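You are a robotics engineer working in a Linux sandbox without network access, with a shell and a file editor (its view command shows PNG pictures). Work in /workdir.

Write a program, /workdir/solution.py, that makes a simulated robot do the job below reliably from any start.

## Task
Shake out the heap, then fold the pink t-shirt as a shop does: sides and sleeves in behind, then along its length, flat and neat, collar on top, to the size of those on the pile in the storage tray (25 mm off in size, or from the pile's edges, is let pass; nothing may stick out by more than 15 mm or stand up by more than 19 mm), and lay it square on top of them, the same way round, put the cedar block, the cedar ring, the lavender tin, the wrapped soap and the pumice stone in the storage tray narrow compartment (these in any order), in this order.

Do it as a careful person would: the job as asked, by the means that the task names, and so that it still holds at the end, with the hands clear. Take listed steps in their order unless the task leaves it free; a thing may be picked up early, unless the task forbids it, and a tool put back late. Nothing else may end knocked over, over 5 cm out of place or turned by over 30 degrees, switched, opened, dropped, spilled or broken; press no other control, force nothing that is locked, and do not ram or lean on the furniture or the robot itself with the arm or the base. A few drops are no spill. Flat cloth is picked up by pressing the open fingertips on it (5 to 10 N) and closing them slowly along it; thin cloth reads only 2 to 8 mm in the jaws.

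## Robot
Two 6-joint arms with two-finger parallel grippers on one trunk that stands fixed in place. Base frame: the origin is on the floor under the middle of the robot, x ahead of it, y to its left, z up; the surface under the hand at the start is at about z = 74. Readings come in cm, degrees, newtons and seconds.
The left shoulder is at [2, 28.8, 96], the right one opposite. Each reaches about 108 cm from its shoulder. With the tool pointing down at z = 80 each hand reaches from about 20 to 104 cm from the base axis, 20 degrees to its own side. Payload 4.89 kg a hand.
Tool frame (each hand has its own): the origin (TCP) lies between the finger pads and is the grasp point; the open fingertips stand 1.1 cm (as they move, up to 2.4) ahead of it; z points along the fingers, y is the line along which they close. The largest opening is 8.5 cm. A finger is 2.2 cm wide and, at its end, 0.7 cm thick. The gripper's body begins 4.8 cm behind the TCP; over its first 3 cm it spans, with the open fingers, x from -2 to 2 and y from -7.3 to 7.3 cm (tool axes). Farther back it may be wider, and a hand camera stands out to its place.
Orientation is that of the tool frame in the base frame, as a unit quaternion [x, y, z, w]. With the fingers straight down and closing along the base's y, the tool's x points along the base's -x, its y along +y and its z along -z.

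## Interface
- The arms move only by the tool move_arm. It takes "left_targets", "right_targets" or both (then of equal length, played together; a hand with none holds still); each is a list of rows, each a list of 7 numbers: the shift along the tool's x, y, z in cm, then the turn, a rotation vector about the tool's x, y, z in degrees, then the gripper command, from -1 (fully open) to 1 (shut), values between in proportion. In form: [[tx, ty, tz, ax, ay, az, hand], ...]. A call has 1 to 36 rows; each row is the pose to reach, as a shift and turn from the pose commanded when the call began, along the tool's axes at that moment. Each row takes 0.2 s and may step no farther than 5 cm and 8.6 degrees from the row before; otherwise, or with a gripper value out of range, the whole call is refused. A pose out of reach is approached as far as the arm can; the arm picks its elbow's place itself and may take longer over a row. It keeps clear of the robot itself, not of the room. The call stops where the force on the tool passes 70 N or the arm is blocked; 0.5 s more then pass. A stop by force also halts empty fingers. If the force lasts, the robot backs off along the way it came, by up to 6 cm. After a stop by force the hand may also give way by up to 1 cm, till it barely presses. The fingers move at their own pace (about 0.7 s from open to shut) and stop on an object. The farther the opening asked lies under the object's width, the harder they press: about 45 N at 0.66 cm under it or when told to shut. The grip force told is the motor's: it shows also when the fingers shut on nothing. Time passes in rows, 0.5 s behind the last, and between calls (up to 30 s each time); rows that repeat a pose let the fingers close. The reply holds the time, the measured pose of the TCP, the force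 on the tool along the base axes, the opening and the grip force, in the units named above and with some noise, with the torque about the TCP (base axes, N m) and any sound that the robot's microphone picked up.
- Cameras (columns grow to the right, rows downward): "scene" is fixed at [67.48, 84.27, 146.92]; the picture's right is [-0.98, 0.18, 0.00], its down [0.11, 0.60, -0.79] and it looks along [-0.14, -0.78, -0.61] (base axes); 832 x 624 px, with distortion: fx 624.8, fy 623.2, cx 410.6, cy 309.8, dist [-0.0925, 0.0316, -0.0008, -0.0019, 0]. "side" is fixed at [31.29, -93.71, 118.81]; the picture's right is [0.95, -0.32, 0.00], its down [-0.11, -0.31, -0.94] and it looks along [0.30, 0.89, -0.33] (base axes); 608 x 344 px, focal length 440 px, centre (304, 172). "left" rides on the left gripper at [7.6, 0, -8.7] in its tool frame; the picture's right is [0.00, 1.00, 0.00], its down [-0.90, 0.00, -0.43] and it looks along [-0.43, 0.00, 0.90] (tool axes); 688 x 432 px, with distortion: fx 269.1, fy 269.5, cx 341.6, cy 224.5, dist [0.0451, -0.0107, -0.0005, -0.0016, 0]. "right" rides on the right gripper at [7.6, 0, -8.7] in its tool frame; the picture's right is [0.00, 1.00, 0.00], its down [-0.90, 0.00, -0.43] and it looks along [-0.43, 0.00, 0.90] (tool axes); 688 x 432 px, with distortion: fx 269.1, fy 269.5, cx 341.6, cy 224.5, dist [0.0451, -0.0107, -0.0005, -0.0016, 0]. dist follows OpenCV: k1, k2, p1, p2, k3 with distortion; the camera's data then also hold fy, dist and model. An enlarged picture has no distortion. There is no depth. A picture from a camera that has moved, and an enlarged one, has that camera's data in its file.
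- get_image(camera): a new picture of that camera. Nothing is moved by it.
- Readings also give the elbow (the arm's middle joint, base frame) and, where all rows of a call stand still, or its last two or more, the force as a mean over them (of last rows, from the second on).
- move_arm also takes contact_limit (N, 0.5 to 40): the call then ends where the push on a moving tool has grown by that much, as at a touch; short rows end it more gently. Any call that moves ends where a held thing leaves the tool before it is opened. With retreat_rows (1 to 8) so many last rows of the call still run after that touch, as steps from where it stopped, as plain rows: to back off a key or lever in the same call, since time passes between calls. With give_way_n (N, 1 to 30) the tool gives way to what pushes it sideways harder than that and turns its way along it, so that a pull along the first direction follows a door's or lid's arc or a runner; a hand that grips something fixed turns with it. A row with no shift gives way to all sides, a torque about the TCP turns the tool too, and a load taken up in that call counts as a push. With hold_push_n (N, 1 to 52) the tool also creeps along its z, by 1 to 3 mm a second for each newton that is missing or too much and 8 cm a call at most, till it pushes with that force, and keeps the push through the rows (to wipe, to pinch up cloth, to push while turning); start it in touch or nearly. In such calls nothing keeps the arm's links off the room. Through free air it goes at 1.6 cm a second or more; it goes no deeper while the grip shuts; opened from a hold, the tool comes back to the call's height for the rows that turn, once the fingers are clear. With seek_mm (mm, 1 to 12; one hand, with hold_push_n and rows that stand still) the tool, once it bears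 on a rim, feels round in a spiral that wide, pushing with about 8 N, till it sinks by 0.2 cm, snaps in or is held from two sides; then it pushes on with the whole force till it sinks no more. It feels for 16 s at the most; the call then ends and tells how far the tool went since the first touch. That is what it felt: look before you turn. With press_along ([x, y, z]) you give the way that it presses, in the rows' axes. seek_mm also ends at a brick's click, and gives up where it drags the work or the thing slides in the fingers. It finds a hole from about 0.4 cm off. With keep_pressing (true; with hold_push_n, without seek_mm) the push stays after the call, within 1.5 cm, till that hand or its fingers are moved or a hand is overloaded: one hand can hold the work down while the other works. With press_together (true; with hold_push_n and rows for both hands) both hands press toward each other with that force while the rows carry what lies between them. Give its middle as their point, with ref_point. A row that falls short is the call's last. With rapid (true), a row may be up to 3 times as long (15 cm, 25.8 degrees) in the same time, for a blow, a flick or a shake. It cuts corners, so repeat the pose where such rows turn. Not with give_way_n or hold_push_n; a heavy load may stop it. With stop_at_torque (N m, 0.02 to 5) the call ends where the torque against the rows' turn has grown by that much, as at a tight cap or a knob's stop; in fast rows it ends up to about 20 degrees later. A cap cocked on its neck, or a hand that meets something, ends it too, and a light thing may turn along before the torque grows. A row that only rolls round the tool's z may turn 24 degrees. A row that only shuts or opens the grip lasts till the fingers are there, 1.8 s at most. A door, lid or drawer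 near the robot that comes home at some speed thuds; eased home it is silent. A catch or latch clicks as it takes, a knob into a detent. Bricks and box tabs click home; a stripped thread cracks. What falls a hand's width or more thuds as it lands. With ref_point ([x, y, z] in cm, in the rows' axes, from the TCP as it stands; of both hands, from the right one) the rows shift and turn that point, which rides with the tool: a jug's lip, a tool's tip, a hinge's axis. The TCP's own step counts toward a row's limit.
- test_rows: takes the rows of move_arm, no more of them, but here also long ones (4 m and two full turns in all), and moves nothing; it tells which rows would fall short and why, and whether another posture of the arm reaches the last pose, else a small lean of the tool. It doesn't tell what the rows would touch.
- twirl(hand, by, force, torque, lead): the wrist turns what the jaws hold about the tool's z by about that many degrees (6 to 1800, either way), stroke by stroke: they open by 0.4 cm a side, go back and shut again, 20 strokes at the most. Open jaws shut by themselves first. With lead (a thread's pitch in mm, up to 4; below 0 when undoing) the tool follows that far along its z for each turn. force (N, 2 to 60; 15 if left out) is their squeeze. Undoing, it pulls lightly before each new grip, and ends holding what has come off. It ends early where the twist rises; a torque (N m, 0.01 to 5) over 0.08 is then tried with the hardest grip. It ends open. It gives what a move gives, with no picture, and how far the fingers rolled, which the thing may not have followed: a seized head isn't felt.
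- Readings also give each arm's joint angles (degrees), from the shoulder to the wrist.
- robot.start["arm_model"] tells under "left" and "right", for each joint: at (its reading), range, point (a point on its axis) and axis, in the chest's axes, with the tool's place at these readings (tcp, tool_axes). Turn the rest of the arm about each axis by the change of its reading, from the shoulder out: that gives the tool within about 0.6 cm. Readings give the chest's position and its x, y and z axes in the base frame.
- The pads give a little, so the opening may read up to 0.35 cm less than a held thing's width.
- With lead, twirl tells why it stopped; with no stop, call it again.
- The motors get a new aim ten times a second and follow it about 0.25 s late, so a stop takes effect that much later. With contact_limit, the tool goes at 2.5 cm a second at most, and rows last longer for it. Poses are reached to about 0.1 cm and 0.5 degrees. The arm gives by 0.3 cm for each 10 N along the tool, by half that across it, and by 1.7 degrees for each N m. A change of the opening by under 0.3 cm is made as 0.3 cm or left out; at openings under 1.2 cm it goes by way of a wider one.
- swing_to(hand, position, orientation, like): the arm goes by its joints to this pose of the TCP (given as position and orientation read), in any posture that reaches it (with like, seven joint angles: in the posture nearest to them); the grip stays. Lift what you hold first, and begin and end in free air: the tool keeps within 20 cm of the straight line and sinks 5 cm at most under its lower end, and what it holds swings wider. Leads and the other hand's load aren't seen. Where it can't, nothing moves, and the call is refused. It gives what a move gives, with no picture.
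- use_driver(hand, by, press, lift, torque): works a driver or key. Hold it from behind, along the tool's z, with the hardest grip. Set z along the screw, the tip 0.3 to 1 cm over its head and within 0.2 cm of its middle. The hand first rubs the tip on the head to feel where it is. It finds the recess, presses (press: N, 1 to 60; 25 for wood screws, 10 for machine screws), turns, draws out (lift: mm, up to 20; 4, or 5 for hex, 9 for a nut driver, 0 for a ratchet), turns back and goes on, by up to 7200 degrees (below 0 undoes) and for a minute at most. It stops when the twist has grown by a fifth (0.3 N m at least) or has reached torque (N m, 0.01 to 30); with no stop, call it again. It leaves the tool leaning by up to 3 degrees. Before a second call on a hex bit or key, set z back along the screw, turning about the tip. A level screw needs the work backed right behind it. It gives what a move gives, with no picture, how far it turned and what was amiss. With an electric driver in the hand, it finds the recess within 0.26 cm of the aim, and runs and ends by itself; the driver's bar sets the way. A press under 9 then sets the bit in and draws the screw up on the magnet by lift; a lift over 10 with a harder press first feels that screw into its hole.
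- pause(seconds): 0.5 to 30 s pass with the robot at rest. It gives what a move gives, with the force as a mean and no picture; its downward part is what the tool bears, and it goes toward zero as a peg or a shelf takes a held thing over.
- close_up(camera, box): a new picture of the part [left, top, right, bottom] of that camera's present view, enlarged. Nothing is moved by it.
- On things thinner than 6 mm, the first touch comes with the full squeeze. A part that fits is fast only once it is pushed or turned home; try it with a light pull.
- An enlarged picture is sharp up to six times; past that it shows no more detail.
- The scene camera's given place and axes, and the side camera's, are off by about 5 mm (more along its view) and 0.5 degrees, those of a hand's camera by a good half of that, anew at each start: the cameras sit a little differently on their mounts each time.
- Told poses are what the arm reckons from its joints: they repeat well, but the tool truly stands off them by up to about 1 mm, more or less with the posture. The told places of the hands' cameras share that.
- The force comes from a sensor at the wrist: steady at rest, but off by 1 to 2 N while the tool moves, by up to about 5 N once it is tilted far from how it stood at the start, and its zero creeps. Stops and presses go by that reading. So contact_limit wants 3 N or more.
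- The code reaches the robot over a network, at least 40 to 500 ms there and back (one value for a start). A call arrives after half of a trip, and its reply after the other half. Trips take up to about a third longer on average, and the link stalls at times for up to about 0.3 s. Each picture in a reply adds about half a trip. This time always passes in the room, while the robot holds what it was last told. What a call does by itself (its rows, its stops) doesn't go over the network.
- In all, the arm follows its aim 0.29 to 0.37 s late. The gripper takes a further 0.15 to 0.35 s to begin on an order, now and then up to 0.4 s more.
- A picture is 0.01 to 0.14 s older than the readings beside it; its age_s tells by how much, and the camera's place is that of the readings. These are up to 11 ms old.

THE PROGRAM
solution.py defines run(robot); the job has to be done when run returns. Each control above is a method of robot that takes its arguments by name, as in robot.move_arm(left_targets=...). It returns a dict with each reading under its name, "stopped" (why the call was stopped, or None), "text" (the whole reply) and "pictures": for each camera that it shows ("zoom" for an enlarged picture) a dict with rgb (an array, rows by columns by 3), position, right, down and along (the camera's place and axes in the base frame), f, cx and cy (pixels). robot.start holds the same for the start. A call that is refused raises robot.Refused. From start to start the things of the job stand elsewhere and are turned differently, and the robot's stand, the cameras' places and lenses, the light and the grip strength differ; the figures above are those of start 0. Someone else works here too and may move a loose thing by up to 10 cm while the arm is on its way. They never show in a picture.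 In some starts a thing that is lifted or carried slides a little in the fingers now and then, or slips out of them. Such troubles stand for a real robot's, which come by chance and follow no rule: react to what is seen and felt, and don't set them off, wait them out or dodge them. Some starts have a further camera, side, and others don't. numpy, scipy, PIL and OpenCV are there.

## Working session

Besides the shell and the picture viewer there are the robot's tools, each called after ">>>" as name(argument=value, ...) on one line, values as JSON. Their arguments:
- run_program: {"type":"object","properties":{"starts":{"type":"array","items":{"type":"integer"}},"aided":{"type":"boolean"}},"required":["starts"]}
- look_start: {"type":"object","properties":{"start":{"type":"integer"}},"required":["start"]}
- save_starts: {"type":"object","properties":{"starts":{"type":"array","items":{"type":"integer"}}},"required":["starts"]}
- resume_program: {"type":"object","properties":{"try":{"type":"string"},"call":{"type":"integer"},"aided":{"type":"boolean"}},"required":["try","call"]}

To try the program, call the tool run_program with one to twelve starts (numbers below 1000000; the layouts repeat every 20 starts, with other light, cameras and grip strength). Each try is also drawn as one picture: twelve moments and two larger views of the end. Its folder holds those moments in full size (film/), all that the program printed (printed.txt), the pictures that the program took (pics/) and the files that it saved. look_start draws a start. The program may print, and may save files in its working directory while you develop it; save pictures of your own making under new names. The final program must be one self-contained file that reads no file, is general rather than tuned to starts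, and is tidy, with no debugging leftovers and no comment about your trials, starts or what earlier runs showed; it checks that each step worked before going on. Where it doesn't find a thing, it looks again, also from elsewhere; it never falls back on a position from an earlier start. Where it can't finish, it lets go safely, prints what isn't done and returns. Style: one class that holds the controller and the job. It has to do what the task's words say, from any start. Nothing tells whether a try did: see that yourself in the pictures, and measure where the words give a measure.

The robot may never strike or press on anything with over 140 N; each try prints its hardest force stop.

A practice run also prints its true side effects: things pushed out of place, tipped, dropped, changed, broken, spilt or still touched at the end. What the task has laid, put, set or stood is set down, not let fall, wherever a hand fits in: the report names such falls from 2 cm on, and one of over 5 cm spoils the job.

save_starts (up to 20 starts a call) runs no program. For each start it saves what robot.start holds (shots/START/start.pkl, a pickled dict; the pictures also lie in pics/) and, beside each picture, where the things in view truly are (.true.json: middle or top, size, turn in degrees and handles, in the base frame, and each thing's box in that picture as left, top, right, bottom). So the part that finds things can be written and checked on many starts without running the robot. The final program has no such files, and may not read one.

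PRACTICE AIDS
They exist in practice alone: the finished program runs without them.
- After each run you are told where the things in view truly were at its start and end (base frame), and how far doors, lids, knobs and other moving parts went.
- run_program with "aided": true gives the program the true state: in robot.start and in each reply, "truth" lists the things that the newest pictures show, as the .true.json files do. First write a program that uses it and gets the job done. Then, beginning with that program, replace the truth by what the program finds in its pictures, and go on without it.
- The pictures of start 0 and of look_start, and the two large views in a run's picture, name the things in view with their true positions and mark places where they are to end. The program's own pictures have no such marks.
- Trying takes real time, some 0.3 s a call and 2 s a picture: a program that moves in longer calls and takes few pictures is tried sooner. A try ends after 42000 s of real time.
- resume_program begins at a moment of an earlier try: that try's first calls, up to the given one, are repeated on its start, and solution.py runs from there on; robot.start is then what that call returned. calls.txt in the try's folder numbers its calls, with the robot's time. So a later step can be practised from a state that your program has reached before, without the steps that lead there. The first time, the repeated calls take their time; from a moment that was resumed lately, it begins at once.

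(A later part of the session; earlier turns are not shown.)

```bash
cd /workdir && cat dev/main.py dev/wrap.py dev/x8.py | cmp - solution.py && echo same && wc -l solution.py && ls runs 2>/dev/null | tail -5; ls
```

```text
same
1654 solution.py
016_start63
016_start68
016_start74
016_start75
016_start79
dev
pics
runs
shots
solution.py
start0
```

>>> run_program(starts=[80,82,85,87,90,96], aided=true)

```text
start 80: the program ran to its end; ended at 608 s after 242 calls; force stops 0; side effects: none; picture: runs/017_start80/film.png
truly, at the start (base frame, cm): pink t-shirt middle [47.7, 7.8, 78.4], its own corners (two of the hem, then the upper outer ends) [[38.3, 7.0, 74.3], [48.7, 9.6, 74.2], [39.6, -4.8, 75.2], [40.8, 13.7, 74.1]], the middle of its top edge [58.6, 4.6, 74.4], 12% lying open; cedar block middle [74.1, -26.0, 75.9], turned -86.0 degrees; storage tray narrow compartment top [48.5, -23.5, 74.5], turned -93.0 degrees; cedar ring middle [80.9, -41.0, 75.7], turned -94.0 degrees; lavender tin middle [80.9, -31.0, 76.0], turned -94.0 degrees; wrapped soap middle [74.1, -36.0, 75.9], turned -86.0 degrees; pumice stone middle [74.1, -46.0, 76.2], turned -86.0 degrees; folded pink t-shirt middle [47.3, -44.8, 77.4], turned -92.0 degrees; folded pink t-shirt middle [48.2, -44.9, 75.4], turned -94.0 degrees; storage tray middle [47.6, -40.5, 75.5], turned -93.0 degrees; clothes tub middle [58.3, 32.8, 78.5], turned -94.0 degrees; small board middle [77.5, -36.0, 74.4], turned -90.0 degrees
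truly, at the end (base frame, cm): pink t-shirt middle [39.6, 21.0, 77.3], its own corners (two of the hem, then the upper outer ends) [[42.7, 17.9, 74.1], [32.5, 26.5, 74.5], [32.8, 21.8, 76.0], [34.1, 30.1, 75.9]], the middle of its top edge [39.4, 18.0, 82.6], 14% lying open; cedar block middle [33.8, -22.9, 75.6], turned -3.0 degrees; storage tray narrow compartment top [48.5, -23.5, 74.5], turned -93.0 degrees; cedar ring middle [58.0, -24.0, 75.4], turned -95.0 degrees; lavender tin middle [64.4, -24.2, 75.7], turned -98.0 degrees; wrapped soap middle [42.4, -23.4, 75.6], turned -3.0 degrees; pumice stone middle [50.8, -23.9, 75.9], turned -2.0 degrees
capped take_back
clock 608 real 11080

start 82: the program ran to its end; ended at 625 s after 242 calls; force stops 0; side effects: none; picture: runs/017_start82/film.png
truly, at the start (base frame, cm): pink t-shirt middle [54.3, -1.8, 78.4], its own corners (two of the hem, then the upper outer ends) [[63.7, -1.0, 74.3], [53.3, -3.6, 74.2], [62.4, 10.8, 75.2], [61.2, -7.7, 74.1]], the middle of its top edge [43.4, 1.4, 74.4], 12% lying open; cedar block middle [80.0, -32.5, 75.9], turned -71.0 degrees; storage tray narrow compartment top [52.7, -29.9, 74.5], turned -90.0 degrees; cedar ring middle [90.5, -45.2, 75.7], turned -79.0 degrees; lavender tin middle [87.9, -35.6, 76.0], turned -79.0 degrees; wrapped soap middle [82.6, -42.2, 75.9], turned -71.0 degrees; pumice stone middle [85.2, -51.8, 76.2], turned -71.0 degrees; folded pink t-shirt middle [52.8, -51.2, 77.4], turned -89.0 degrees; storage tray middle [52.9, -46.9, 75.5], turned -90.0 degrees; folded pink t-shirt middle [53.6, -50.9, 75.4], turned -90.0 degrees; small board middle [85.9, -41.3, 74.4], turned -75.0 degrees
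truly, at the end (base frame, cm): pink t-shirt middle [46.4, -46.4, 78.4], its own corners (two of the hem, then the upper outer ends) [[36.4, -16.8, 74.2], [27.5, -32.0, 72.0], [55.5, -57.9, 78.5], [48.6, -38.5, 80.0]], the middle of its top edge [71.1, -49.5, 78.6], 38% lying open; cedar block middle [38.3, -30.1, 76.5], turned 0.0 degrees; storage tray narrow compartment top [52.7, -29.9, 74.5], turned -90.0 degrees; cedar ring middle [54.6, -30.0, 75.4], turned -79.0 degrees; lavender tin middle [61.1, -30.0, 75.7], turned -78.0 degrees; wrapped soap middle [68.0, -30.2, 75.6], turned 0.0 degrees; pumice stone middle [46.8, -30.5, 76.0], turned -1.0 degrees
clock 625 real 11918

start 85: the simulator could not run this start; take another

start 87: the program ran to its end; ended at 572 s after 218 calls; force stops 0; side effects: cedar block was let fall 3 cm into its place; picture: runs/017_start87/film.png
truly, at the start (base frame, cm): pink t-shirt middle [49.3, -6.8, 78.4], its own corners (two of the hem, then the upper outer ends) [[58.7, -6.0, 74.3], [48.3, -8.6, 74.2], [57.4, 5.7, 75.2], [56.2, -12.7, 74.1]], the middle of its top edge [38.4, -3.6, 74.4], 12% lying open; cedar block middle [78.6, -37.0, 75.9], turned -100.0 degrees; storage tray narrow compartment top [47.8, -33.5, 74.5], turned -92.0 degrees; cedar ring middle [81.7, -53.2, 75.7], turned -108.0 degrees; lavender tin middle [84.1, -43.5, 76.0], turned -108.0 degrees; wrapped soap middle [76.3, -46.7, 75.9], turned -100.0 degrees; pumice stone middle [73.9, -56.5, 76.2], turned -100.0 degrees; folded pink t-shirt middle [47.0, -54.8, 77.4], turned -91.0 degrees; folded pink t-shirt middle [47.9, -54.8, 75.4], turned -93.0 degrees; storage tray middle [47.3, -50.5, 75.5], turned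 -92.0 degrees; clothes tub middle [59.8, 20.5, 78.5], turned -93.0 degrees; small board middle [79.6, -47.5, 74.4], turned -104.0 degrees; blue scarf middle [66.9, -82.9, 76.7], its own corners [[73.5, -75.9, 74.4], [57.9, -76.7, 74.4], [58.3, -87.6, 74.4], [76.5, -90.4, 74.6]], 28% lying open; shallow tub middle [66.5, -83.1, 76.5], turned -90.0 degrees
truly, at the end (base frame, cm): pink t-shirt middle [43.7, 12.9, 76.4], its own corners (two of the hem, then the upper outer ends) [[55.3, -12.7, 76.7], [41.0, -11.5, 74.4], [37.9, 24.0, 77.0], [42.2, 23.1, 74.7]], the middle of its top edge [40.0, 26.4, 74.1], 22% lying open; cedar block middle [58.5, -34.4, 75.6], turned 1.0 degrees; storage tray narrow compartment top [47.9, -33.6, 74.5], turned -92.0 degrees; cedar ring middle [48.4, -33.9, 75.4], turned -110.0 degrees; lavender tin middle [64.7, -34.5, 75.7], turned 165.0 degrees; wrapped soap middle [33.3, -33.2, 75.6], turned -2.0 degrees; pumice stone middle [41.3, -33.5, 75.9], turned -3.0 degrees; folded pink t-shirt middle [47.0, -55.0, 77.4], turned -92.0 degrees
capped lay_flat
clock 572 real 11918

start 90: the program ran to its end; ended at 68 s after 45 calls; force stops 0; side effects: none; picture: runs/017_start90/film.png
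truly, at the start (base frame, cm): pink t-shirt middle [49.3, 3.2, 78.4], its own corners (two of the hem, then the upper outer ends) [[58.7, 4.0, 74.3], [48.3, 1.4, 74.2], [57.4, 15.7, 75.2], [56.2, -2.7, 74.1]], the middle of its top edge [38.4, 6.4, 74.4], 12% lying open; cedar block middle [74.1, -26.0, 75.9], turned -86.0 degrees; storage tray narrow compartment top [47.3, -23.9, 74.5], turned -89.0 degrees; cedar ring middle [80.9, -41.0, 75.7], turned -94.0 degrees; lavender tin middle [80.9, -31.0, 76.0], turned -94.0 degrees; wrapped soap middle [74.1, -36.0, 75.9], turned -86.0 degrees; pumice stone middle [74.1, -46.0, 76.2], turned -86.0 degrees; folded pink t-shirt middle [47.5, -45.2, 77.4], turned -88.0 degrees; folded pink t-shirt middle [48.2, -44.8, 75.4], turned -90.0 degrees; storage tray middle [47.6, -40.9, 75.5], turned -89.0 degrees; clothes tub middle [73.4, 34.4, 78.5], turned -108.0 degrees
truly, at the end (base frame, cm): pink t-shirt middle [49.3, 3.2, 78.4], its own corners (two of the hem, then the upper outer ends) [[58.7, 4.0, 74.3], [48.3, 1.4, 74.2], [57.4, 15.7, 75.2], [56.2, -2.7, 74.1]], the middle of its top edge [38.4, 6.4, 74.4], 12% lying open; cedar block middle [74.1, -26.0, 75.9], turned -86.0 degrees; storage tray narrow compartment top [47.3, -23.9, 74.5], turned -89.0 degrees; cedar ring middle [80.9, -41.0, 75.7], turned -94.0 degrees; lavender tin middle [80.9, -31.0, 76.0], turned -94.0 degrees; wrapped soap middle [74.1, -36.0, 75.9], turned -86.0 degrees; pumice stone middle [74.1, -46.0, 76.2], turned -86.0 degrees; folded pink t-shirt middle [47.5, -45.2, 77.4], turned -88.0 degrees
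clock 67 real 189

start 96: the program ran to its end; ended at 570 s after 247 calls; force stops 0; side effects: none; picture: runs/017_start96/film.png
truly, at the start (base frame, cm): pink t-shirt middle [47.7, 17.7, 78.4], its own corners (two of the hem, then the upper outer ends) [[38.3, 17.0, 74.3], [48.7, 19.6, 74.2], [39.6, 5.2, 75.2], [40.8, 23.7, 74.1]], the middle of its top edge [58.6, 14.6, 74.4], 12% lying open; cedar block middle [74.1, -16.0, 75.9], turned -86.0 degrees; storage tray narrow compartment top [47.0, -14.1, 74.5], turned -88.0 degrees; cedar ring middle [80.9, -31.0, 75.7], turned -94.0 degrees; lavender tin middle [80.9, -21.0, 76.0], turned -94.0 degrees; wrapped soap middle [74.1, -26.0, 75.9], turned -86.0 degrees; pumice stone middle [74.1, -36.0, 76.2], turned -86.0 degrees; folded pink t-shirt middle [47.8, -35.4, 77.4], turned -87.0 degrees; small board middle [77.5, -26.0, 74.4], turned -90.0 degrees; folded pink t-shirt middle [48.5, -34.9, 75.4], turned -88.0 degrees; storage tray middle [47.7, -31.1, 75.5], turned -88.0 degrees; blue scarf middle [66.9, -62.9, 76.7], its own corners [[73.5, -55.9, 74.4], [57.9, -56.7, 74.4], [58.3, -67.6, 74.4], [76.5, -70.4, 74.6]], 28% lying open; clothes tub middle [65.6, 46.8, 78.5], turned -84.0 degrees; shallow tub middle [66.5, -63.1, 76.5], turned -90.0 degrees
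truly, at the end (base frame, cm): pink t-shirt middle [41.1, -31.5, 79.5], its own corners (two of the hem, then the upper outer ends) [[22.7, -18.2, 69.8], [33.4, -52.0, 78.2], [44.1, -49.4, 78.4], [40.8, -32.6, 80.0]], the middle of its top edge [63.5, -30.2, 78.6], 34% lying open; cedar block middle [32.1, -13.8, 75.6], turned 3.0 degrees; storage tray narrow compartment top [47.0, -14.1, 74.5], turned -88.0 degrees; cedar ring middle [55.4, -13.6, 75.4], turned -89.0 degrees; lavender tin middle [61.8, -13.3, 75.7], turned -92.0 degrees; wrapped soap middle [40.3, -13.7, 76.0], turned 1.0 degrees; pumice stone middle [48.2, -13.5, 75.9], turned 2.0 degrees
clock 570 real 11538
```

```bash
cd /workdir && cat dev/lg.sh; for s in 80 82 87 90 96; do echo "=== $s"; cat runs/017_start$s/printed.txt | tail -8; done; ls runs/017_start80 | head -30
```

```text
#!/bin/bash
# lg.sh RUNDIR [from-pattern]: compact log
awk -v p="${2:-.}" 'f||$0~p{f=1;print}' $1/log.txt | grep -v "photo #\|^< view_cloth\|^> view_cloth\|File \|~~\|\^\^" | awk '/^        T/{t=$0;next}{if(t)print t;t="";print}END{if(t)print t}' | sed -E "s/ +/ /g; s/\{'centre': [^]]*\], //; s/'//g; s/ e0\.[0-4]//g" | cut -c1-230
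=== 80
capped take_back
clock 608 real 11080
=== 82
clock 625 real 11918
=== 87
capped lay_flat
clock 572 real 11918
=== 90
clock 67 real 189
=== 96
clock 570 real 11538
calls.txt
film
film.png
log.txt
pics
printed.txt
solution.py
```

```bash
cd /workdir && cat dev/main.py | sed -n 1,520p
```

```text
"""Shake out a t-shirt, fold it, lay it on the pile, and put five small things in the tray.

Lengths are in cm and angles in degrees, in the base frame. A place on the table is x, y, yaw. A hand's
pose is x, y, z of its shut fingertips, its yaw, and how far its fingers lean toward x and toward y.
A step that does not work raises RuntimeError.
"""
import cv2
import numpy as np
from scipy.ndimage import binary_fill_holes, map_coordinates
from scipy.optimize import minimize
from scipy.spatial.transform import Rotation

SIDE = {"left": 1, "right": -1}
OTHER = {"left": "right", "right": "left"}
INWARD = {"left": -90.0, "right": 90.0}  # the yaw at which a hand's camera looks toward the other hand
OPEN, SHUT = 8.5, 0.0
FINGERTIP = 2.5  # from the TCP to the shut fingertips
CAMERA = np.array([7.6, 0.0, -8.7 - FINGERTIP])  # from the fingertips to the hand's camera, in tool axes
SWIFT, STEADY, GENTLE = 8.0, 4.4, 1.5  # cm a row
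PATIENCE = 620.0  # seconds after which no new attempt at the shirt is begun

TABLE = 74.0
TUB_SIZE, TUB_RIM = (23.2, 29.0), TABLE + 9.0
TRAY_SIZE, TRAY_RIM, TRAY_FLOOR = (41.0, 43.0), TABLE + 3.0, TABLE + 0.5
COMPARTMENT_SIZE, COMPARTMENT_OFFSET = (39.8, 7.8), 17.0
PILE_TOP = TABLE + 4.4
BOARD_TOP = TABLE + 0.8
THINGS = {  # look, length, width, height
    "cedar block": ("cedar", 6.0, 3.0, 2.2),
    "wrapped soap": ("cream", 6.2, 4.0, 2.2),
    "pumice stone": ("speckled", 6.0, 3.8, 2.8),
    "cedar ring": ("cedar", 4.3, 4.3, 1.8),
    "lavender tin": ("purple", 4.8, 4.8, 2.4),
}
RING_WALL = 1.4
LIKE, PLAIN = 0.55, 0.7  # the least scores at which a thing counts as seen, and as plainly seen
FINGER_ROOM = 1.9  # left between things in the compartment

# The flat shirt: from the middle of its hem toward the collar, and outward from its centre line.
HEM_CORNER, ARMPIT, SHOULDER, NAPE = (0.4, 23.5), (41.0, 23.8), (62.7, 21.0), (66.4, 0.0)
COLLAR = [NAPE, (66.7, 4.0), (68.0, 7.5), (66.4, 9.3)]
SLEEVE = [SHOULDER, (58.6, 28.4), (51.6, 36.0), (39.6, 28.8)]
SIDE_AND_HEM = [ARMPIT, HEM_CORNER, (0.0, 0.0), (0.0, -10.0)]
LOOP = 1.1  # the length of cloth that a fold takes up by being round
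TWO_LAYERS = 0.28  # the least opening of jaws that hold a pinch of both front and back


class ShirtJob:
    """The controller of the two arms, and the job that they do."""

    def __init__(self, robot):
        self.robot = robot
        self.readings = robot.start
        self.opening = {hand: OPEN for hand in SIDE}
        self.holding = set()
        self.near = self.far = self.left_edge = None
        self.tray = self.pile = self.pile_size = None
        self.tub = self.tub_home = None
        self.undone = ["the t-shirt", *(f"the {name}" for name in THINGS)]

    # ---------------------------------------------------------------- geometry

    @staticmethod
    def heading(angle):
        return np.array([np.cos(np.radians(angle)), np.sin(np.radians(angle))])

    @staticmethod
    def bearing(vector):
        return float(np.degrees(np.arctan2(vector[1], vector[0])))

    @staticmethod
    def wrap(angle, period, around=0.0):
        return (angle - around + period / 2) % period - period / 2 + around

    def to_world(self, place, points):
        c, s = self.heading(place[2])
        return np.asarray(points, float) @ [[c, s], [-s, c]] + place[:2]

    def to_local(self, place, points):
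        c, s = self.heading(place[2])
        return (np.asarray(points, float)[..., :2] - place[:2]) @ [[c, -s], [s, c]]

    @staticmethod
    def grid(xs, ys, cell=0.25):
        return np.stack(np.meshgrid(np.arange(*xs, cell), np.arange(*ys, cell), indexing="ij"), -1)

    def within(self, place, size, points, margin=0.0):
        return (np.abs(self.to_local(place, points)) < np.divide(size, 2) + margin).all(-1)

    @property
    def tray_edge(self):
        corners = [(TRAY_SIZE[0] / 2 * end, TRAY_SIZE[1] / 2) for end in (1, -1)]
        return self.to_world(self.tray, corners)[:, 1].max()

    @property
    def size(self):
        """The length and width to fold to: those of the pile, whose rounded edges look a little smaller."""
        return self.pile_size + (1.3, 0.3)

    @property
    def middle(self):
        """The y of the middle of the free table between the tray and the left edge."""
        return (self.tray_edge + self.left_edge) / 2

    # ---------------------------------------------------------------- moving

    @staticmethod
    def axes(pose):
        """The tool's axes in a pose, as the columns of a matrix."""
        lean = Rotation.from_rotvec([pose[5], -pose[4], 0.0], degrees=True)
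        return (lean * Rotation.from_euler("yz", [180.0, pose[3]], degrees=True)).as_matrix()

    def shortfall(self, hand, pose):
        """How far a pose lies beyond (above 0) or inside (below 0) the arm's easy reach, and the arm's heading."""
        fingers = self.axes(pose)[:, 2]
        wrist = pose[:3] - fingers * (24.2 + FINGERTIP) - [6.0, 42.0 * SIDE[hand], 96.0]
        radius = max(np.hypot(*wrist[:2]), 13.5)
        angle = np.arctan2(wrist[1], wrist[0]) + SIDE[hand] * np.arcsin(13.4 / radius)
        ahead = np.array([np.cos(angle), np.sin(angle), 0.0])
        link = np.cross(fingers, [-ahead[1], ahead[0], 0.0])
        joint = wrist - 10.0 * link / max(np.linalg.norm(link), 1e-6)
        out = joint @ ahead
        return max(np.hypot(out, joint[2]) - 79.5, 0.0) + min(out - 16.0, 0.0), ahead[:2]

    def pose(self, hand, xy, z, yaw=None, lean=(0.0, 0.0), level=False):
        """Fingers down, or leaning by as much of lean as the arm allows, or leaning as it needs to get there.

        With level, that last lean keeps both fingertips at the same height."""
        for part in np.linspace(1, 0, 16):
            pose = np.array([xy[0], xy[1], z, INWARD[hand] if yaw is None else yaw, *(part * np.array(lean))])
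            if self.shortfall(hand, pose)[0] >= 0:
                break
        while True:
            short, way = self.shortfall(hand, pose)
            if short == 0 or np.linalg.norm(pose[4:]) > (35 if level else 88):
                return pose
            if level:
                way = self.heading(pose[3]) * np.copysign(1.0, way @ self.heading(pose[3]))
            further = np.array([*pose[:4], *(pose[4:] + 1.5 * np.sign(short) * way)])
            if abs(self.shortfall(hand, further)[0]) >= abs(short):
                return pose
            pose = further

    def now(self, hand):
        _, jaws, fingers = Rotation.from_quat(self.readings[hand + "_orientation"]).as_matrix().T
        lean = self.heading(self.bearing(fingers)) * np.degrees(np.arccos(np.clip(-fingers[2], -1, 1)))
        jaws = Rotation.from_rotvec([-lean[1], lean[0], 0.0], degrees=True).apply(jaws)
        yaw = self.wrap(self.bearing(jaws) - 90, 360, -20 * SIDE[hand])
        return np.array([*(self.readings[hand + "_position"] + FINGERTIP * fingers), yaw, *lean])

    @staticmethod
    def shifted(pose, shift):
        return pose + [*shift, 0.0, 0.0, 0.0]

    @staticmethod
    def drawn_in(opening):
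        """How much less far the fingertips reach when they are held apart."""
        return 5.7 - np.sqrt(5.7 ** 2 - (opening / 2 - 0.54) ** 2)

    def raised(self, hand, by):
        now = self.now(hand)
        return self.pose(hand, now[:2], now[2] + by, now[3], now[4:])

    def width(self, hand):
        return self.readings[hand + "_gripper_width"]

    def move(self, *legs, may_stop=False, **options):
        """Go through legs. Each gives poses by hand, and may give openings ("open"), "pace" and least "rows"."""
        hands = [h for h in SIDE if any(h in leg or h in leg.get("open", ()) for leg in legs)]
        tracks = {hand: [np.append(self.now(hand), self.opening[hand])] for hand in hands}
        for leg in legs:
            pace, count, goals = leg.get("pace", STEADY), leg.get("rows", 1), {}
            for hand, track in tracks.items():
                goals[hand] = np.append(leg.get(hand, track[-1][:6]), leg.get("open", {}).get(hand, track[-1][6]))
                change = goals[hand] - track[-1]
                turn = np.linalg.norm(change[3:6]) / np.clip(1.9 * pace, 6, 20)
                count = max(count, np.linalg.norm(change[:3]) / pace, turn)
            for hand, track in tracks.items():
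                track.extend(np.linspace(track[-1], goals[hand], int(np.ceil(count)) + 1)[1:])
        return self.follow({hand: np.array(track[1:]) for hand, track in tracks.items()}, may_stop, options)

    def follow(self, tracks, may_stop, options):
        """Send rows of poses and openings, a call at a time; tells whether the arms were stopped."""
        restarts = 0
        while total := len(next(iter(tracks.values()))):
            count = int(np.ceil(total / np.ceil(total / 36)))
            rows = {hand: track[:count] for hand, track in tracks.items()}
            stopped = self.send(rows, options)
            if any(self.width(hand) < 0.1 for hand in self.holding):
                raise RuntimeError("what the hand held has slipped out of its fingers")
            away = np.max([np.linalg.norm(rows[hand][:, :3] - self.now(hand)[:3], axis=1) for hand in rows], 0)
            if stopped:
                count = np.argmin(away + sum(np.abs(rows[hand][:, 6] - self.width(hand)) for hand in rows))
                self.opening.update({hand: rows[hand][count, 6] for hand in rows})
            if stopped and ("left the tool" in stopped or "broke the call off" in stopped) and restarts < 3:
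                restarts += 1  # loose cloth has brushed the fingers, or the link has failed: go on from here
            elif stopped or (away[-1] > 4 and "hold_push_n" not in options):
                if may_stop:
                    return True
                raise RuntimeError(f"the arm was stopped ({stopped or 'out of reach'})")
            tracks = {hand: track[count:] for hand, track in tracks.items()}
        return False

    def send(self, tracks, options):
        targets, rapid = {}, False
        for hand, track in tracks.items():
            poses = np.vstack([self.now(hand), track[:, :6]])
            axes = np.array([self.axes(pose) for pose in poses])
            tcps = poses[:, :3] - FINGERTIP * axes[:, :, 2]
            shifts, turns = (tcps - tcps[0]) @ axes[0], Rotation.from_matrix(axes[0].T @ axes)
            rapid |= np.linalg.norm(np.diff(shifts, axis=0), axis=1).max() > 4.95
            rapid |= np.degrees((turns[:-1].inv() * turns[1:]).magnitude()).max() > 8.5
            grips = np.clip(1 - 2 * track[:, 6] / OPEN, -1, 1)
            rows = np.column_stack([shifts[1:], turns[1:].as_rotvec(degrees=True), grips])
            targets[hand + "_targets"] = rows.tolist()
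            self.opening[hand] = track[-1, 6]
        if rapid:
            options = dict(options, rapid=True)
        try:
            self.readings = self.robot.move_arm(**targets, **options)
        except self.robot.Refused as refusal:
            self.readings = self.robot.pause(seconds=0.5)
            return str(refusal)
        return self.readings["stopped"]

    def travel(self, **poses):
        """Take empty hands through free air, opening them on the way."""
        self.move({**poses, "pace": SWIFT, "open": {hand: OPEN for hand in poses}}, {})

    def rest(self, hand):
        """A pose on the hand's own side, clear of the work."""
        return self.pose(hand, (48.0, self.middle + 45.0 * SIDE[hand]), TABLE + 42)

    # ---------------------------------------------------------------- seeing

    def camera_over(self, hand, xy, height, yaw=None, back=0.0):
        """The pose that puts the hand's camera over xy, or as near as it gets, the fingers leaning back."""
        yaw = INWARD[hand] if yaw is None else yaw
        view = np.array([xy[0], xy[1], TABLE + height, yaw, *(-back * self.heading(yaw))])
        for _ in range(30):
            pose = self.shifted(view, -self.axes(view) @ CAMERA)
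            short, way = self.shortfall(hand, pose)
            if short == 0:
                break
            view += np.sign(short) * np.array([*(-0.5 * way), 0.0, 0.0, *way])
        return pose

    @staticmethod
    def develop(picture):
        """Add each pixel's redness, blueness and brightness, with the colour cast taken out by the table's wood."""
        picture = {key: np.asarray(value) for key, value in picture.items() if value is not None}
        red, green, blue = cv2.split(np.log(cv2.GaussianBlur(picture["rgb"].astype("f4"), (0, 0), 0.8) + 3))
        redness, blueness = red - green, blue - green
        wood = (blueness < -0.2) & (redness > 0.08) & (redness < 0.42)
        if wood.mean() > 0.03:
            redness -= np.median(redness[wood]) - 0.24
        return dict(picture, tones=cv2.merge([redness, blueness, green]))

    def photo(self, hand):
        return dict(self.develop(self.robot.get_image(camera=hand)["pictures"][hand]), shut=hand in self.holding)

    @staticmethod
    def project(picture, points, z):
        """Pixels of points at height z, and which of them are in view and not behind the fingers."""
        rays = np.concatenate([points, np.broadcast_to(z, points.shape[:-1])[..., None]], -1) - picture["position"]
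        depth = np.maximum(rays @ picture["along"], 1e-3)
        x, y = np.clip(rays @ picture["right"] / depth, -2, 2), np.clip(rays @ picture["down"] / depth, -2, 2)
        clear = (y < 0.11) | (y < 0.1 + 0.4 * np.abs(x) if picture.get("shut") else (np.abs(x) < 0.31) & (y < 0.57))
        if "dist" in picture:
            k1, k2, p1, p2, k3 = picture["dist"]
            r = x * x + y * y
            scale = 1 + r * (k1 + r * (k2 + r * k3))
            x, y = (x * scale + 2 * p1 * x * y + p2 * (r + 2 * x * x),
                    y * scale + 2 * p2 * x * y + p1 * (r + 2 * y * y))
        u, v = picture["cx"] + picture["f"] * x, picture["cy"] + picture.get("fy", picture["f"]) * y
        rows, columns = picture["rgb"].shape[:2]
        return u.astype("f4"), v.astype("f4"), clear & (u >= 0) & (v >= 0) & (u <= columns - 1) & (v <= rows - 1)

    def tones(self, pictures, points, z):
        """The colours at a grid of points, each from the nearest camera that sees it; NaN where none does."""
        tones = np.full(points.shape[:2] + (3,), np.nan, "f4")
        nearest = np.full(points.shape[:2], np.inf)
        for picture in pictures:
            u, v, seen = self.project(picture, points, z)
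            distance = np.linalg.norm(points - picture["position"][:2], axis=-1)
            better = seen & (distance < nearest)
            tones[better] = cv2.remap(picture["tones"], u, v, cv2.INTER_LINEAR)[better]
            nearest[better] = distance[better]
        return tones

    @staticmethod
    def coloured(tones, colour):
        red, blue, light = np.moveaxis(tones, -1, 0)
        return {
            "wood": (blue < -0.17) & (red > 0.1) & (red < 0.45) & (light > 3.6),
            "pale": (np.abs(red - 0.03) < 0.14) & (blue > -0.17) & (blue < 0.1) & (light > 4.2),
            "pink": (red > 0.16) & (blue > -0.05) & (blue < 0.9 * red) & (red - 2 * blue < 0.7) & (light > 3.2),
            "pinkish": (blue > -0.11) & (blue < 0.3) & (light > 3.2) & ((red > 0.1) | (light > 5.42)),
            "slate": (np.abs(red) < 0.15) & (blue > 0.03) & (light < 4.8),
        }[colour]

    @staticmethod
    def likeness(tones, look, on_white):
        """How much each point looks like one of the small things, from 0 to 1; on white, colours look paler."""
        def ramp(value, none, full):
            return np.nan_to_num(np.clip((value - none) / (full - none), 0, 1))

        red, blue, light = np.moveaxis(tones, -1, 0)
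        if look == "cedar":
            return ramp(red + 0.13 * on_white, 0.31, 0.42) * ramp(blue, -0.04, -0.12)
        if look == "purple":
            lettered = ramp(blue + 0.15 * on_white, 0.28, 0.42) * ramp(red, 0.05, 0.15)
            return cv2.morphologyEx(lettered, cv2.MORPH_CLOSE, cv2.getStructuringElement(cv2.MORPH_ELLIPSE, (13, 13)))
        if look == "cream":
            brightest = np.percentile(np.nan_to_num(light), 99.5)
            yellowish = ramp(blue - 0.1 * ~on_white, -0.04, -0.12)
            return yellowish * ramp(red, 0.2, 0.13) * ramp(light - brightest, -0.55, -0.25)
        grain = np.sqrt(np.maximum(cv2.cornerMinEigenVal(np.nan_to_num(light, nan=4.5), 5), 0))
        return ramp(grain, 0.06, 0.12) * ramp(np.abs(red), 0.22, 0.12)

    @staticmethod
    def patches(mask, smooth=3, close=3):
        """The connected parts of a mask, largest first, without specks or holes."""
        mask = binary_fill_holes(cv2.morphologyEx(mask.astype("u1"), cv2.MORPH_CLOSE, np.ones((close, close), "u1")))
        round_brush = cv2.getStructuringElement(cv2.MORPH_ELLIPSE, (smooth, smooth))
        mask = cv2.morphologyEx(mask.astype("u1"), cv2.MORPH_OPEN, round_brush)
        _, labels, stats, _ = cv2.connectedComponentsWithStats(mask)
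        return [labels == 1 + i for i in np.argsort(-stats[1:, cv2.CC_STAT_AREA])[:12]]

    def box_around(self, points, around=0.0):
        """The place and size of the smallest rectangle round points, its yaw within 45 degrees of around."""
        centre, size, angle = cv2.minAreaRect(points.astype("f4"))
        yaw = self.wrap(angle, 90, around)
        return np.array([*centre, yaw]), np.array(size[::-1] if round((yaw - angle) / 90) % 2 else size)

    def long_edges(self, place, cloth):
        """Stations along a folded shirt, short of its ends, and at each its two edges across it."""
        local = self.to_local(place, cloth)
        stations = np.arange(local[:, 0].min() + 3, local[:, 0].max() - 7, 2.0)
        slices = [local[np.abs(local[:, 0] - station) < 0.5, 1] for station in stations]
        if len(stations) < 8 or min(map(len, slices)) == 0:
            raise RuntimeError("the folded shirt has lost its shape")
        return stations, {-1: np.array([s.min() for s in slices]), 1: np.array([s.max() for s in slices])}

    def measure_fold(self, guess, cloth):
        """The place of the middle of a folded shirt, its yaw as that of guess, and its length and width."""
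        stations, edges = self.long_edges(guess, cloth)
        slope, offset = np.polyfit(stations, (edges[1] + edges[-1]) / 2, 1)
        place = np.array([*self.to_world(guess, (0, offset)), guess[2] + np.degrees(np.arctan(slope))])
        along = self.to_local(place, cloth)[:, 0]
        place[:2] = self.to_world(place, ((along.min() + along.max()) / 2, 0))
        return place, np.array([np.ptp(along), np.median(edges[1] - edges[-1])])

    @staticmethod
    def outline(*lines):
        """Points on and beside lines that have the inside on their left, each with its distance outside."""
        marks = []
        for line in lines:
            for start, end in zip(np.array(line[:-1]), np.array(line[1:])):
                length = np.linalg.norm(end - start)
                outward = np.array([end[1] - start[1], start[0] - end[0]]) / length
                count = max(1, round(length / 2.5))
                for part in (np.arange(count) + 0.5) / count:
                    marks += [(*(start + (end - start) * part + outward * off), off) for off in (-1.0, 0.0, 1.0)]
        return np.array(marks)

    def fit(self, mask, points, outline, guess, shift, turn):
        """The place near guess where an outline lies best on the mask's edge, and each mark's miss there."""
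        origin, cell = points[0, 0], points[1, 0, 0] - points[0, 0, 0]
        outside, inside = (cv2.distanceTransform(m.astype("u1"), cv2.DIST_L2, 5) for m in (~mask, mask))
        distance = np.where(mask, 0.5 - inside, outside - 0.5) * cell

        def misses(place, offsets=0.0, order=1):
            cells = (self.to_world(place, outline[:, :2]) + offsets - origin) / cell
            return map_coordinates(distance, np.moveaxis(cells, -1, 0), order=order, mode="nearest") - outline[:, 2]

        steps = np.linspace(-shift, shift, 2 * int(np.ceil(shift / 1.5)) + 1)
        offsets = np.stack(np.meshgrid(steps, steps), -1).reshape(-1, 1, 2)
        trials = []
        for yaw in guess[2] + np.linspace(-turn, turn, 2 * int(np.ceil(turn / 4)) + 1):
            costs = np.minimum(np.abs(misses(np.array([*guess[:2], yaw]), offsets, 0)), 3.0).mean(1)
            trials.append((costs.min(), *(guess[:2] + offsets[costs.argmin(), 0]), yaw))
        start = np.array(min(trials)[1:])
        simplex = start + np.vstack([np.zeros(3), np.diag([1.0, 1.0, 2.0])])
        best = minimize(lambda place: np.minimum(np.abs(misses(place)), 1.5).mean(), start, method="Nelder-Mead",
                        options={"initial_simplex": simplex, "xatol": 0.03, "fatol": 1e-3}).x
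        return best, misses(best)

    @staticmethod
    def corners(size):
        return np.array([(-1, -1), (1, -1), (1, 1), (-1, 1), (-1, -1)]) * size / 2

    def relief(self, pictures, points, levels, window):
        """Heights from two pictures: at each point the level where they agree best, and how well they do."""
        def blur(image):
            return cv2.GaussianBlur(image.astype("f4"), (0, 0), window / 2)

        scores = []
        for z in levels:
            views = [self.tones([picture], points, z)[..., 2] for picture in pictures]
            both = np.isfinite(sum(views))
            seen = blur(both) + 1e-6
            first, second = (np.where(both, view - blur(np.where(both, view, 0)) / seen, 0) for view in views)
            scores.append(seen * blur(first * second) / np.sqrt(blur(first ** 2) * blur(second ** 2) + 1e-10))
        return np.asarray(levels)[np.argmax(scores, 0)], np.max(scores, 0)

    # ---------------------------------------------------------------- the table, the tray and the tub

    def survey(self):
        """Find the table's edges, the pile with its tray, and the tub."""
        points, pictures = self.grid((5, 125), (-100, 85), 0.5), []
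        for left, right, x in ((52, -42, 55), (32, -56, 55), (60, -28, 62)):
            self.travel(left=self.pose("left", (x, left), TABLE + 56), right=self.pose("right", (x, right), TABLE + 56))
            pictures += [self.photo(hand) for hand in SIDE]
            if len(pictures) > 2 and self.read_survey(pictures, points):
                break
        else:
            raise RuntimeError("the table and the pile in its tray are not found")
        top = self.find_pile()
        along = self.to_local(self.pile, top)[:, 0]
        if np.sum(along > along.max() - 2) > 2 * np.sum(along < along.min() + 2):
            raise RuntimeError("the pile's collar, its narrow end, faces the robot: the arms cannot lay a shirt so")

    def read_survey(self, pictures, points):
        tops = self.patches(self.coloured(self.tones(pictures, points, TABLE), "wood"), smooth=5, close=1)
        if not tops:
            return False
        top = points[tops[0]]
        self.near, self.far = np.percentile(top[top[:, 1] > 0, 0], [0.3, 99.7])
        self.left_edge = np.percentile(top[:, 1], 99.9)
        over_table = (points[..., 0] > self.near) & (points[..., 0] < self.far) & (points[..., 1] < self.left_edge)
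        for patch in self.patches(self.coloured(self.tones(pictures, points, PILE_TOP), "pink") & over_table):
            place, size = self.box_around(points[patch])
            if 800 < size.prod() < 1500 and patch.sum() * 0.25 > 0.83 * size.prod():
                self.pile = place
                break
        else:
            return False
        beside_tray = over_table & (points[..., 1] > self.pile[1] + 38)
        pale = self.patches(self.coloured(self.tones(pictures, points, TUB_RIM), "pale") & beside_tray, smooth=15)
        if pale and pale[0].sum() * 0.25 > 0.5 * np.prod(TUB_SIZE):
            self.tub = np.array([*points[pale[0]].mean(0), 90.0])
        return True

    def top_shirt(self, picture, points, z):
        """The mask of the uppermost shirt in the tray, without the pink shadows round it."""
        tones = self.tones([picture], points, z)
        inner = self.within(self.pile, (20, 16), points) & self.coloured(tones, "pink")
        if not inner.any():
            return None
        red, _, light = np.median(tones[inner], 0)
        same = (tones[..., 2] > light - 0.45) & self.coloured(tones, "pinkish")
        same &= (tones[..., 0] > 0.65 * red) | ((tones[..., 2] > light) & (tones[..., 0] > 0.35 * red))
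        same = cv2.morphologyEx(same.astype("u1"), cv2.MORPH_OPEN, cv2.getStructuringElement(cv2.MORPH_ELLIPSE, (7, 7)))
        return next((patch for patch in self.patches(same) if patch[inner].mean() > 0.8), None)

    def tray_views(self):
        """Pictures of the tray from above, from one height after another, each with a grid round the tray."""
        for height in (56, 62, 50):
            self.travel(right=self.camera_over("right", self.pile[:2] + [0, 2], height, back=9.5))
            points = self.grid(self.pile[0] + np.array([-36, 36]), self.pile[1] + np.array([-32, 40]), 0.2)
            yield self.photo("right"), points

    def read_tray(self, picture, points):
        tones = self.tones([picture], points, TRAY_RIM)
        guess = np.array([*self.to_world(self.pile, (0, 4.3)), self.pile[2]])
        not_wood = self.coloured(tones, "pale") | self.within(guess, TRAY_SIZE, points, -3.5)
        rim = self.outline(self.corners(TRAY_SIZE))
        tray, misses = self.fit(self.patches(not_wood, smooth=1)[0], points, rim, guess, 4, 4)
        found = np.mean(np.abs(misses) < 0.8) > 0.5 and abs(picture["position"][:2] - self.pile[:2]).max() < 6
        if found:
            self.tray = tray
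        return found

    def find_pile(self):
        """Measure the pile and its tray; gives the points of the pile's top."""
        for picture, points in self.tray_views():
            top = self.top_shirt(picture, points, PILE_TOP - 1)
            if top is not None:
                self.pile, self.pile_size = self.measure_fold(self.pile, points[top])
                if self.read_tray(picture, points):
                    return points[top]
        raise RuntimeError("the pile and its tray are not found")

    def find_tub(self):
        for height in (50, 58, 44):
            self.travel(left=self.camera_over("left", (min(self.tub[0] - 6, 70.0), self.tub[1]), height, 0.0, back=5))
            if self.read_tub(self.photo("left")):
                return
        raise RuntimeError("the clothes tub is not found")

    def read_tub(self, picture):
        """Fit the outline that the tub's rim and foot make together, where it stands out against the table."""
        eye = picture["position"]
        shrink = (eye[2] - TUB_RIM) / (eye[2] - TABLE)

        def on_table(spots, margin):
            x, y = np.moveaxis(eye[:2] + (spots - eye[:2]) / shrink, -1, 0)
            seen = self.project(picture, spots, TUB_RIM)[2]
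            return seen & (x < self.far - margin) & (y < self.left_edge - margin) & (y > self.tray_edge + 2 + margin)

        points = self.grid(self.tub[0] + np.array([-34, 34]), self.tub[1] + np.array([-34, 34]))
        pale = self.coloured(self.tones([picture], points, TUB_RIM), "pale") & on_table(points, -1.0)
        for patch in self.patches(pale, smooth=15)[:1]:
            fits = []
            for yaw in range(0, 180, 30):
                tub = np.array([*points[patch].mean(0), yaw])
                for shift, turn in ((6, 16), (1.5, 4)):
                    rim = self.to_world(tub, self.corners(TUB_SIZE))
                    both = self.to_local(tub, np.vstack([rim, eye[:2] + (rim - eye[:2]) * shrink]))
                    hull = cv2.convexHull(both.astype("f4"))[:, 0]
                    marks = self.outline([*hull, hull[0]])
                    marks = marks[on_table(self.to_world(tub, marks[:, :2]), 0.5)]
                    if len(marks) == 0:
                        return False
                    tub, misses = self.fit(patch, points, marks, tub, shift, turn)
                fits.append((np.sum(np.abs(misses) < 0.7) - np.sum(np.abs(misses) > 0.7), *tub))
            self.tub = np.array(max(fits)[1:])
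            return max(fits)[0] > 25
        return False
```

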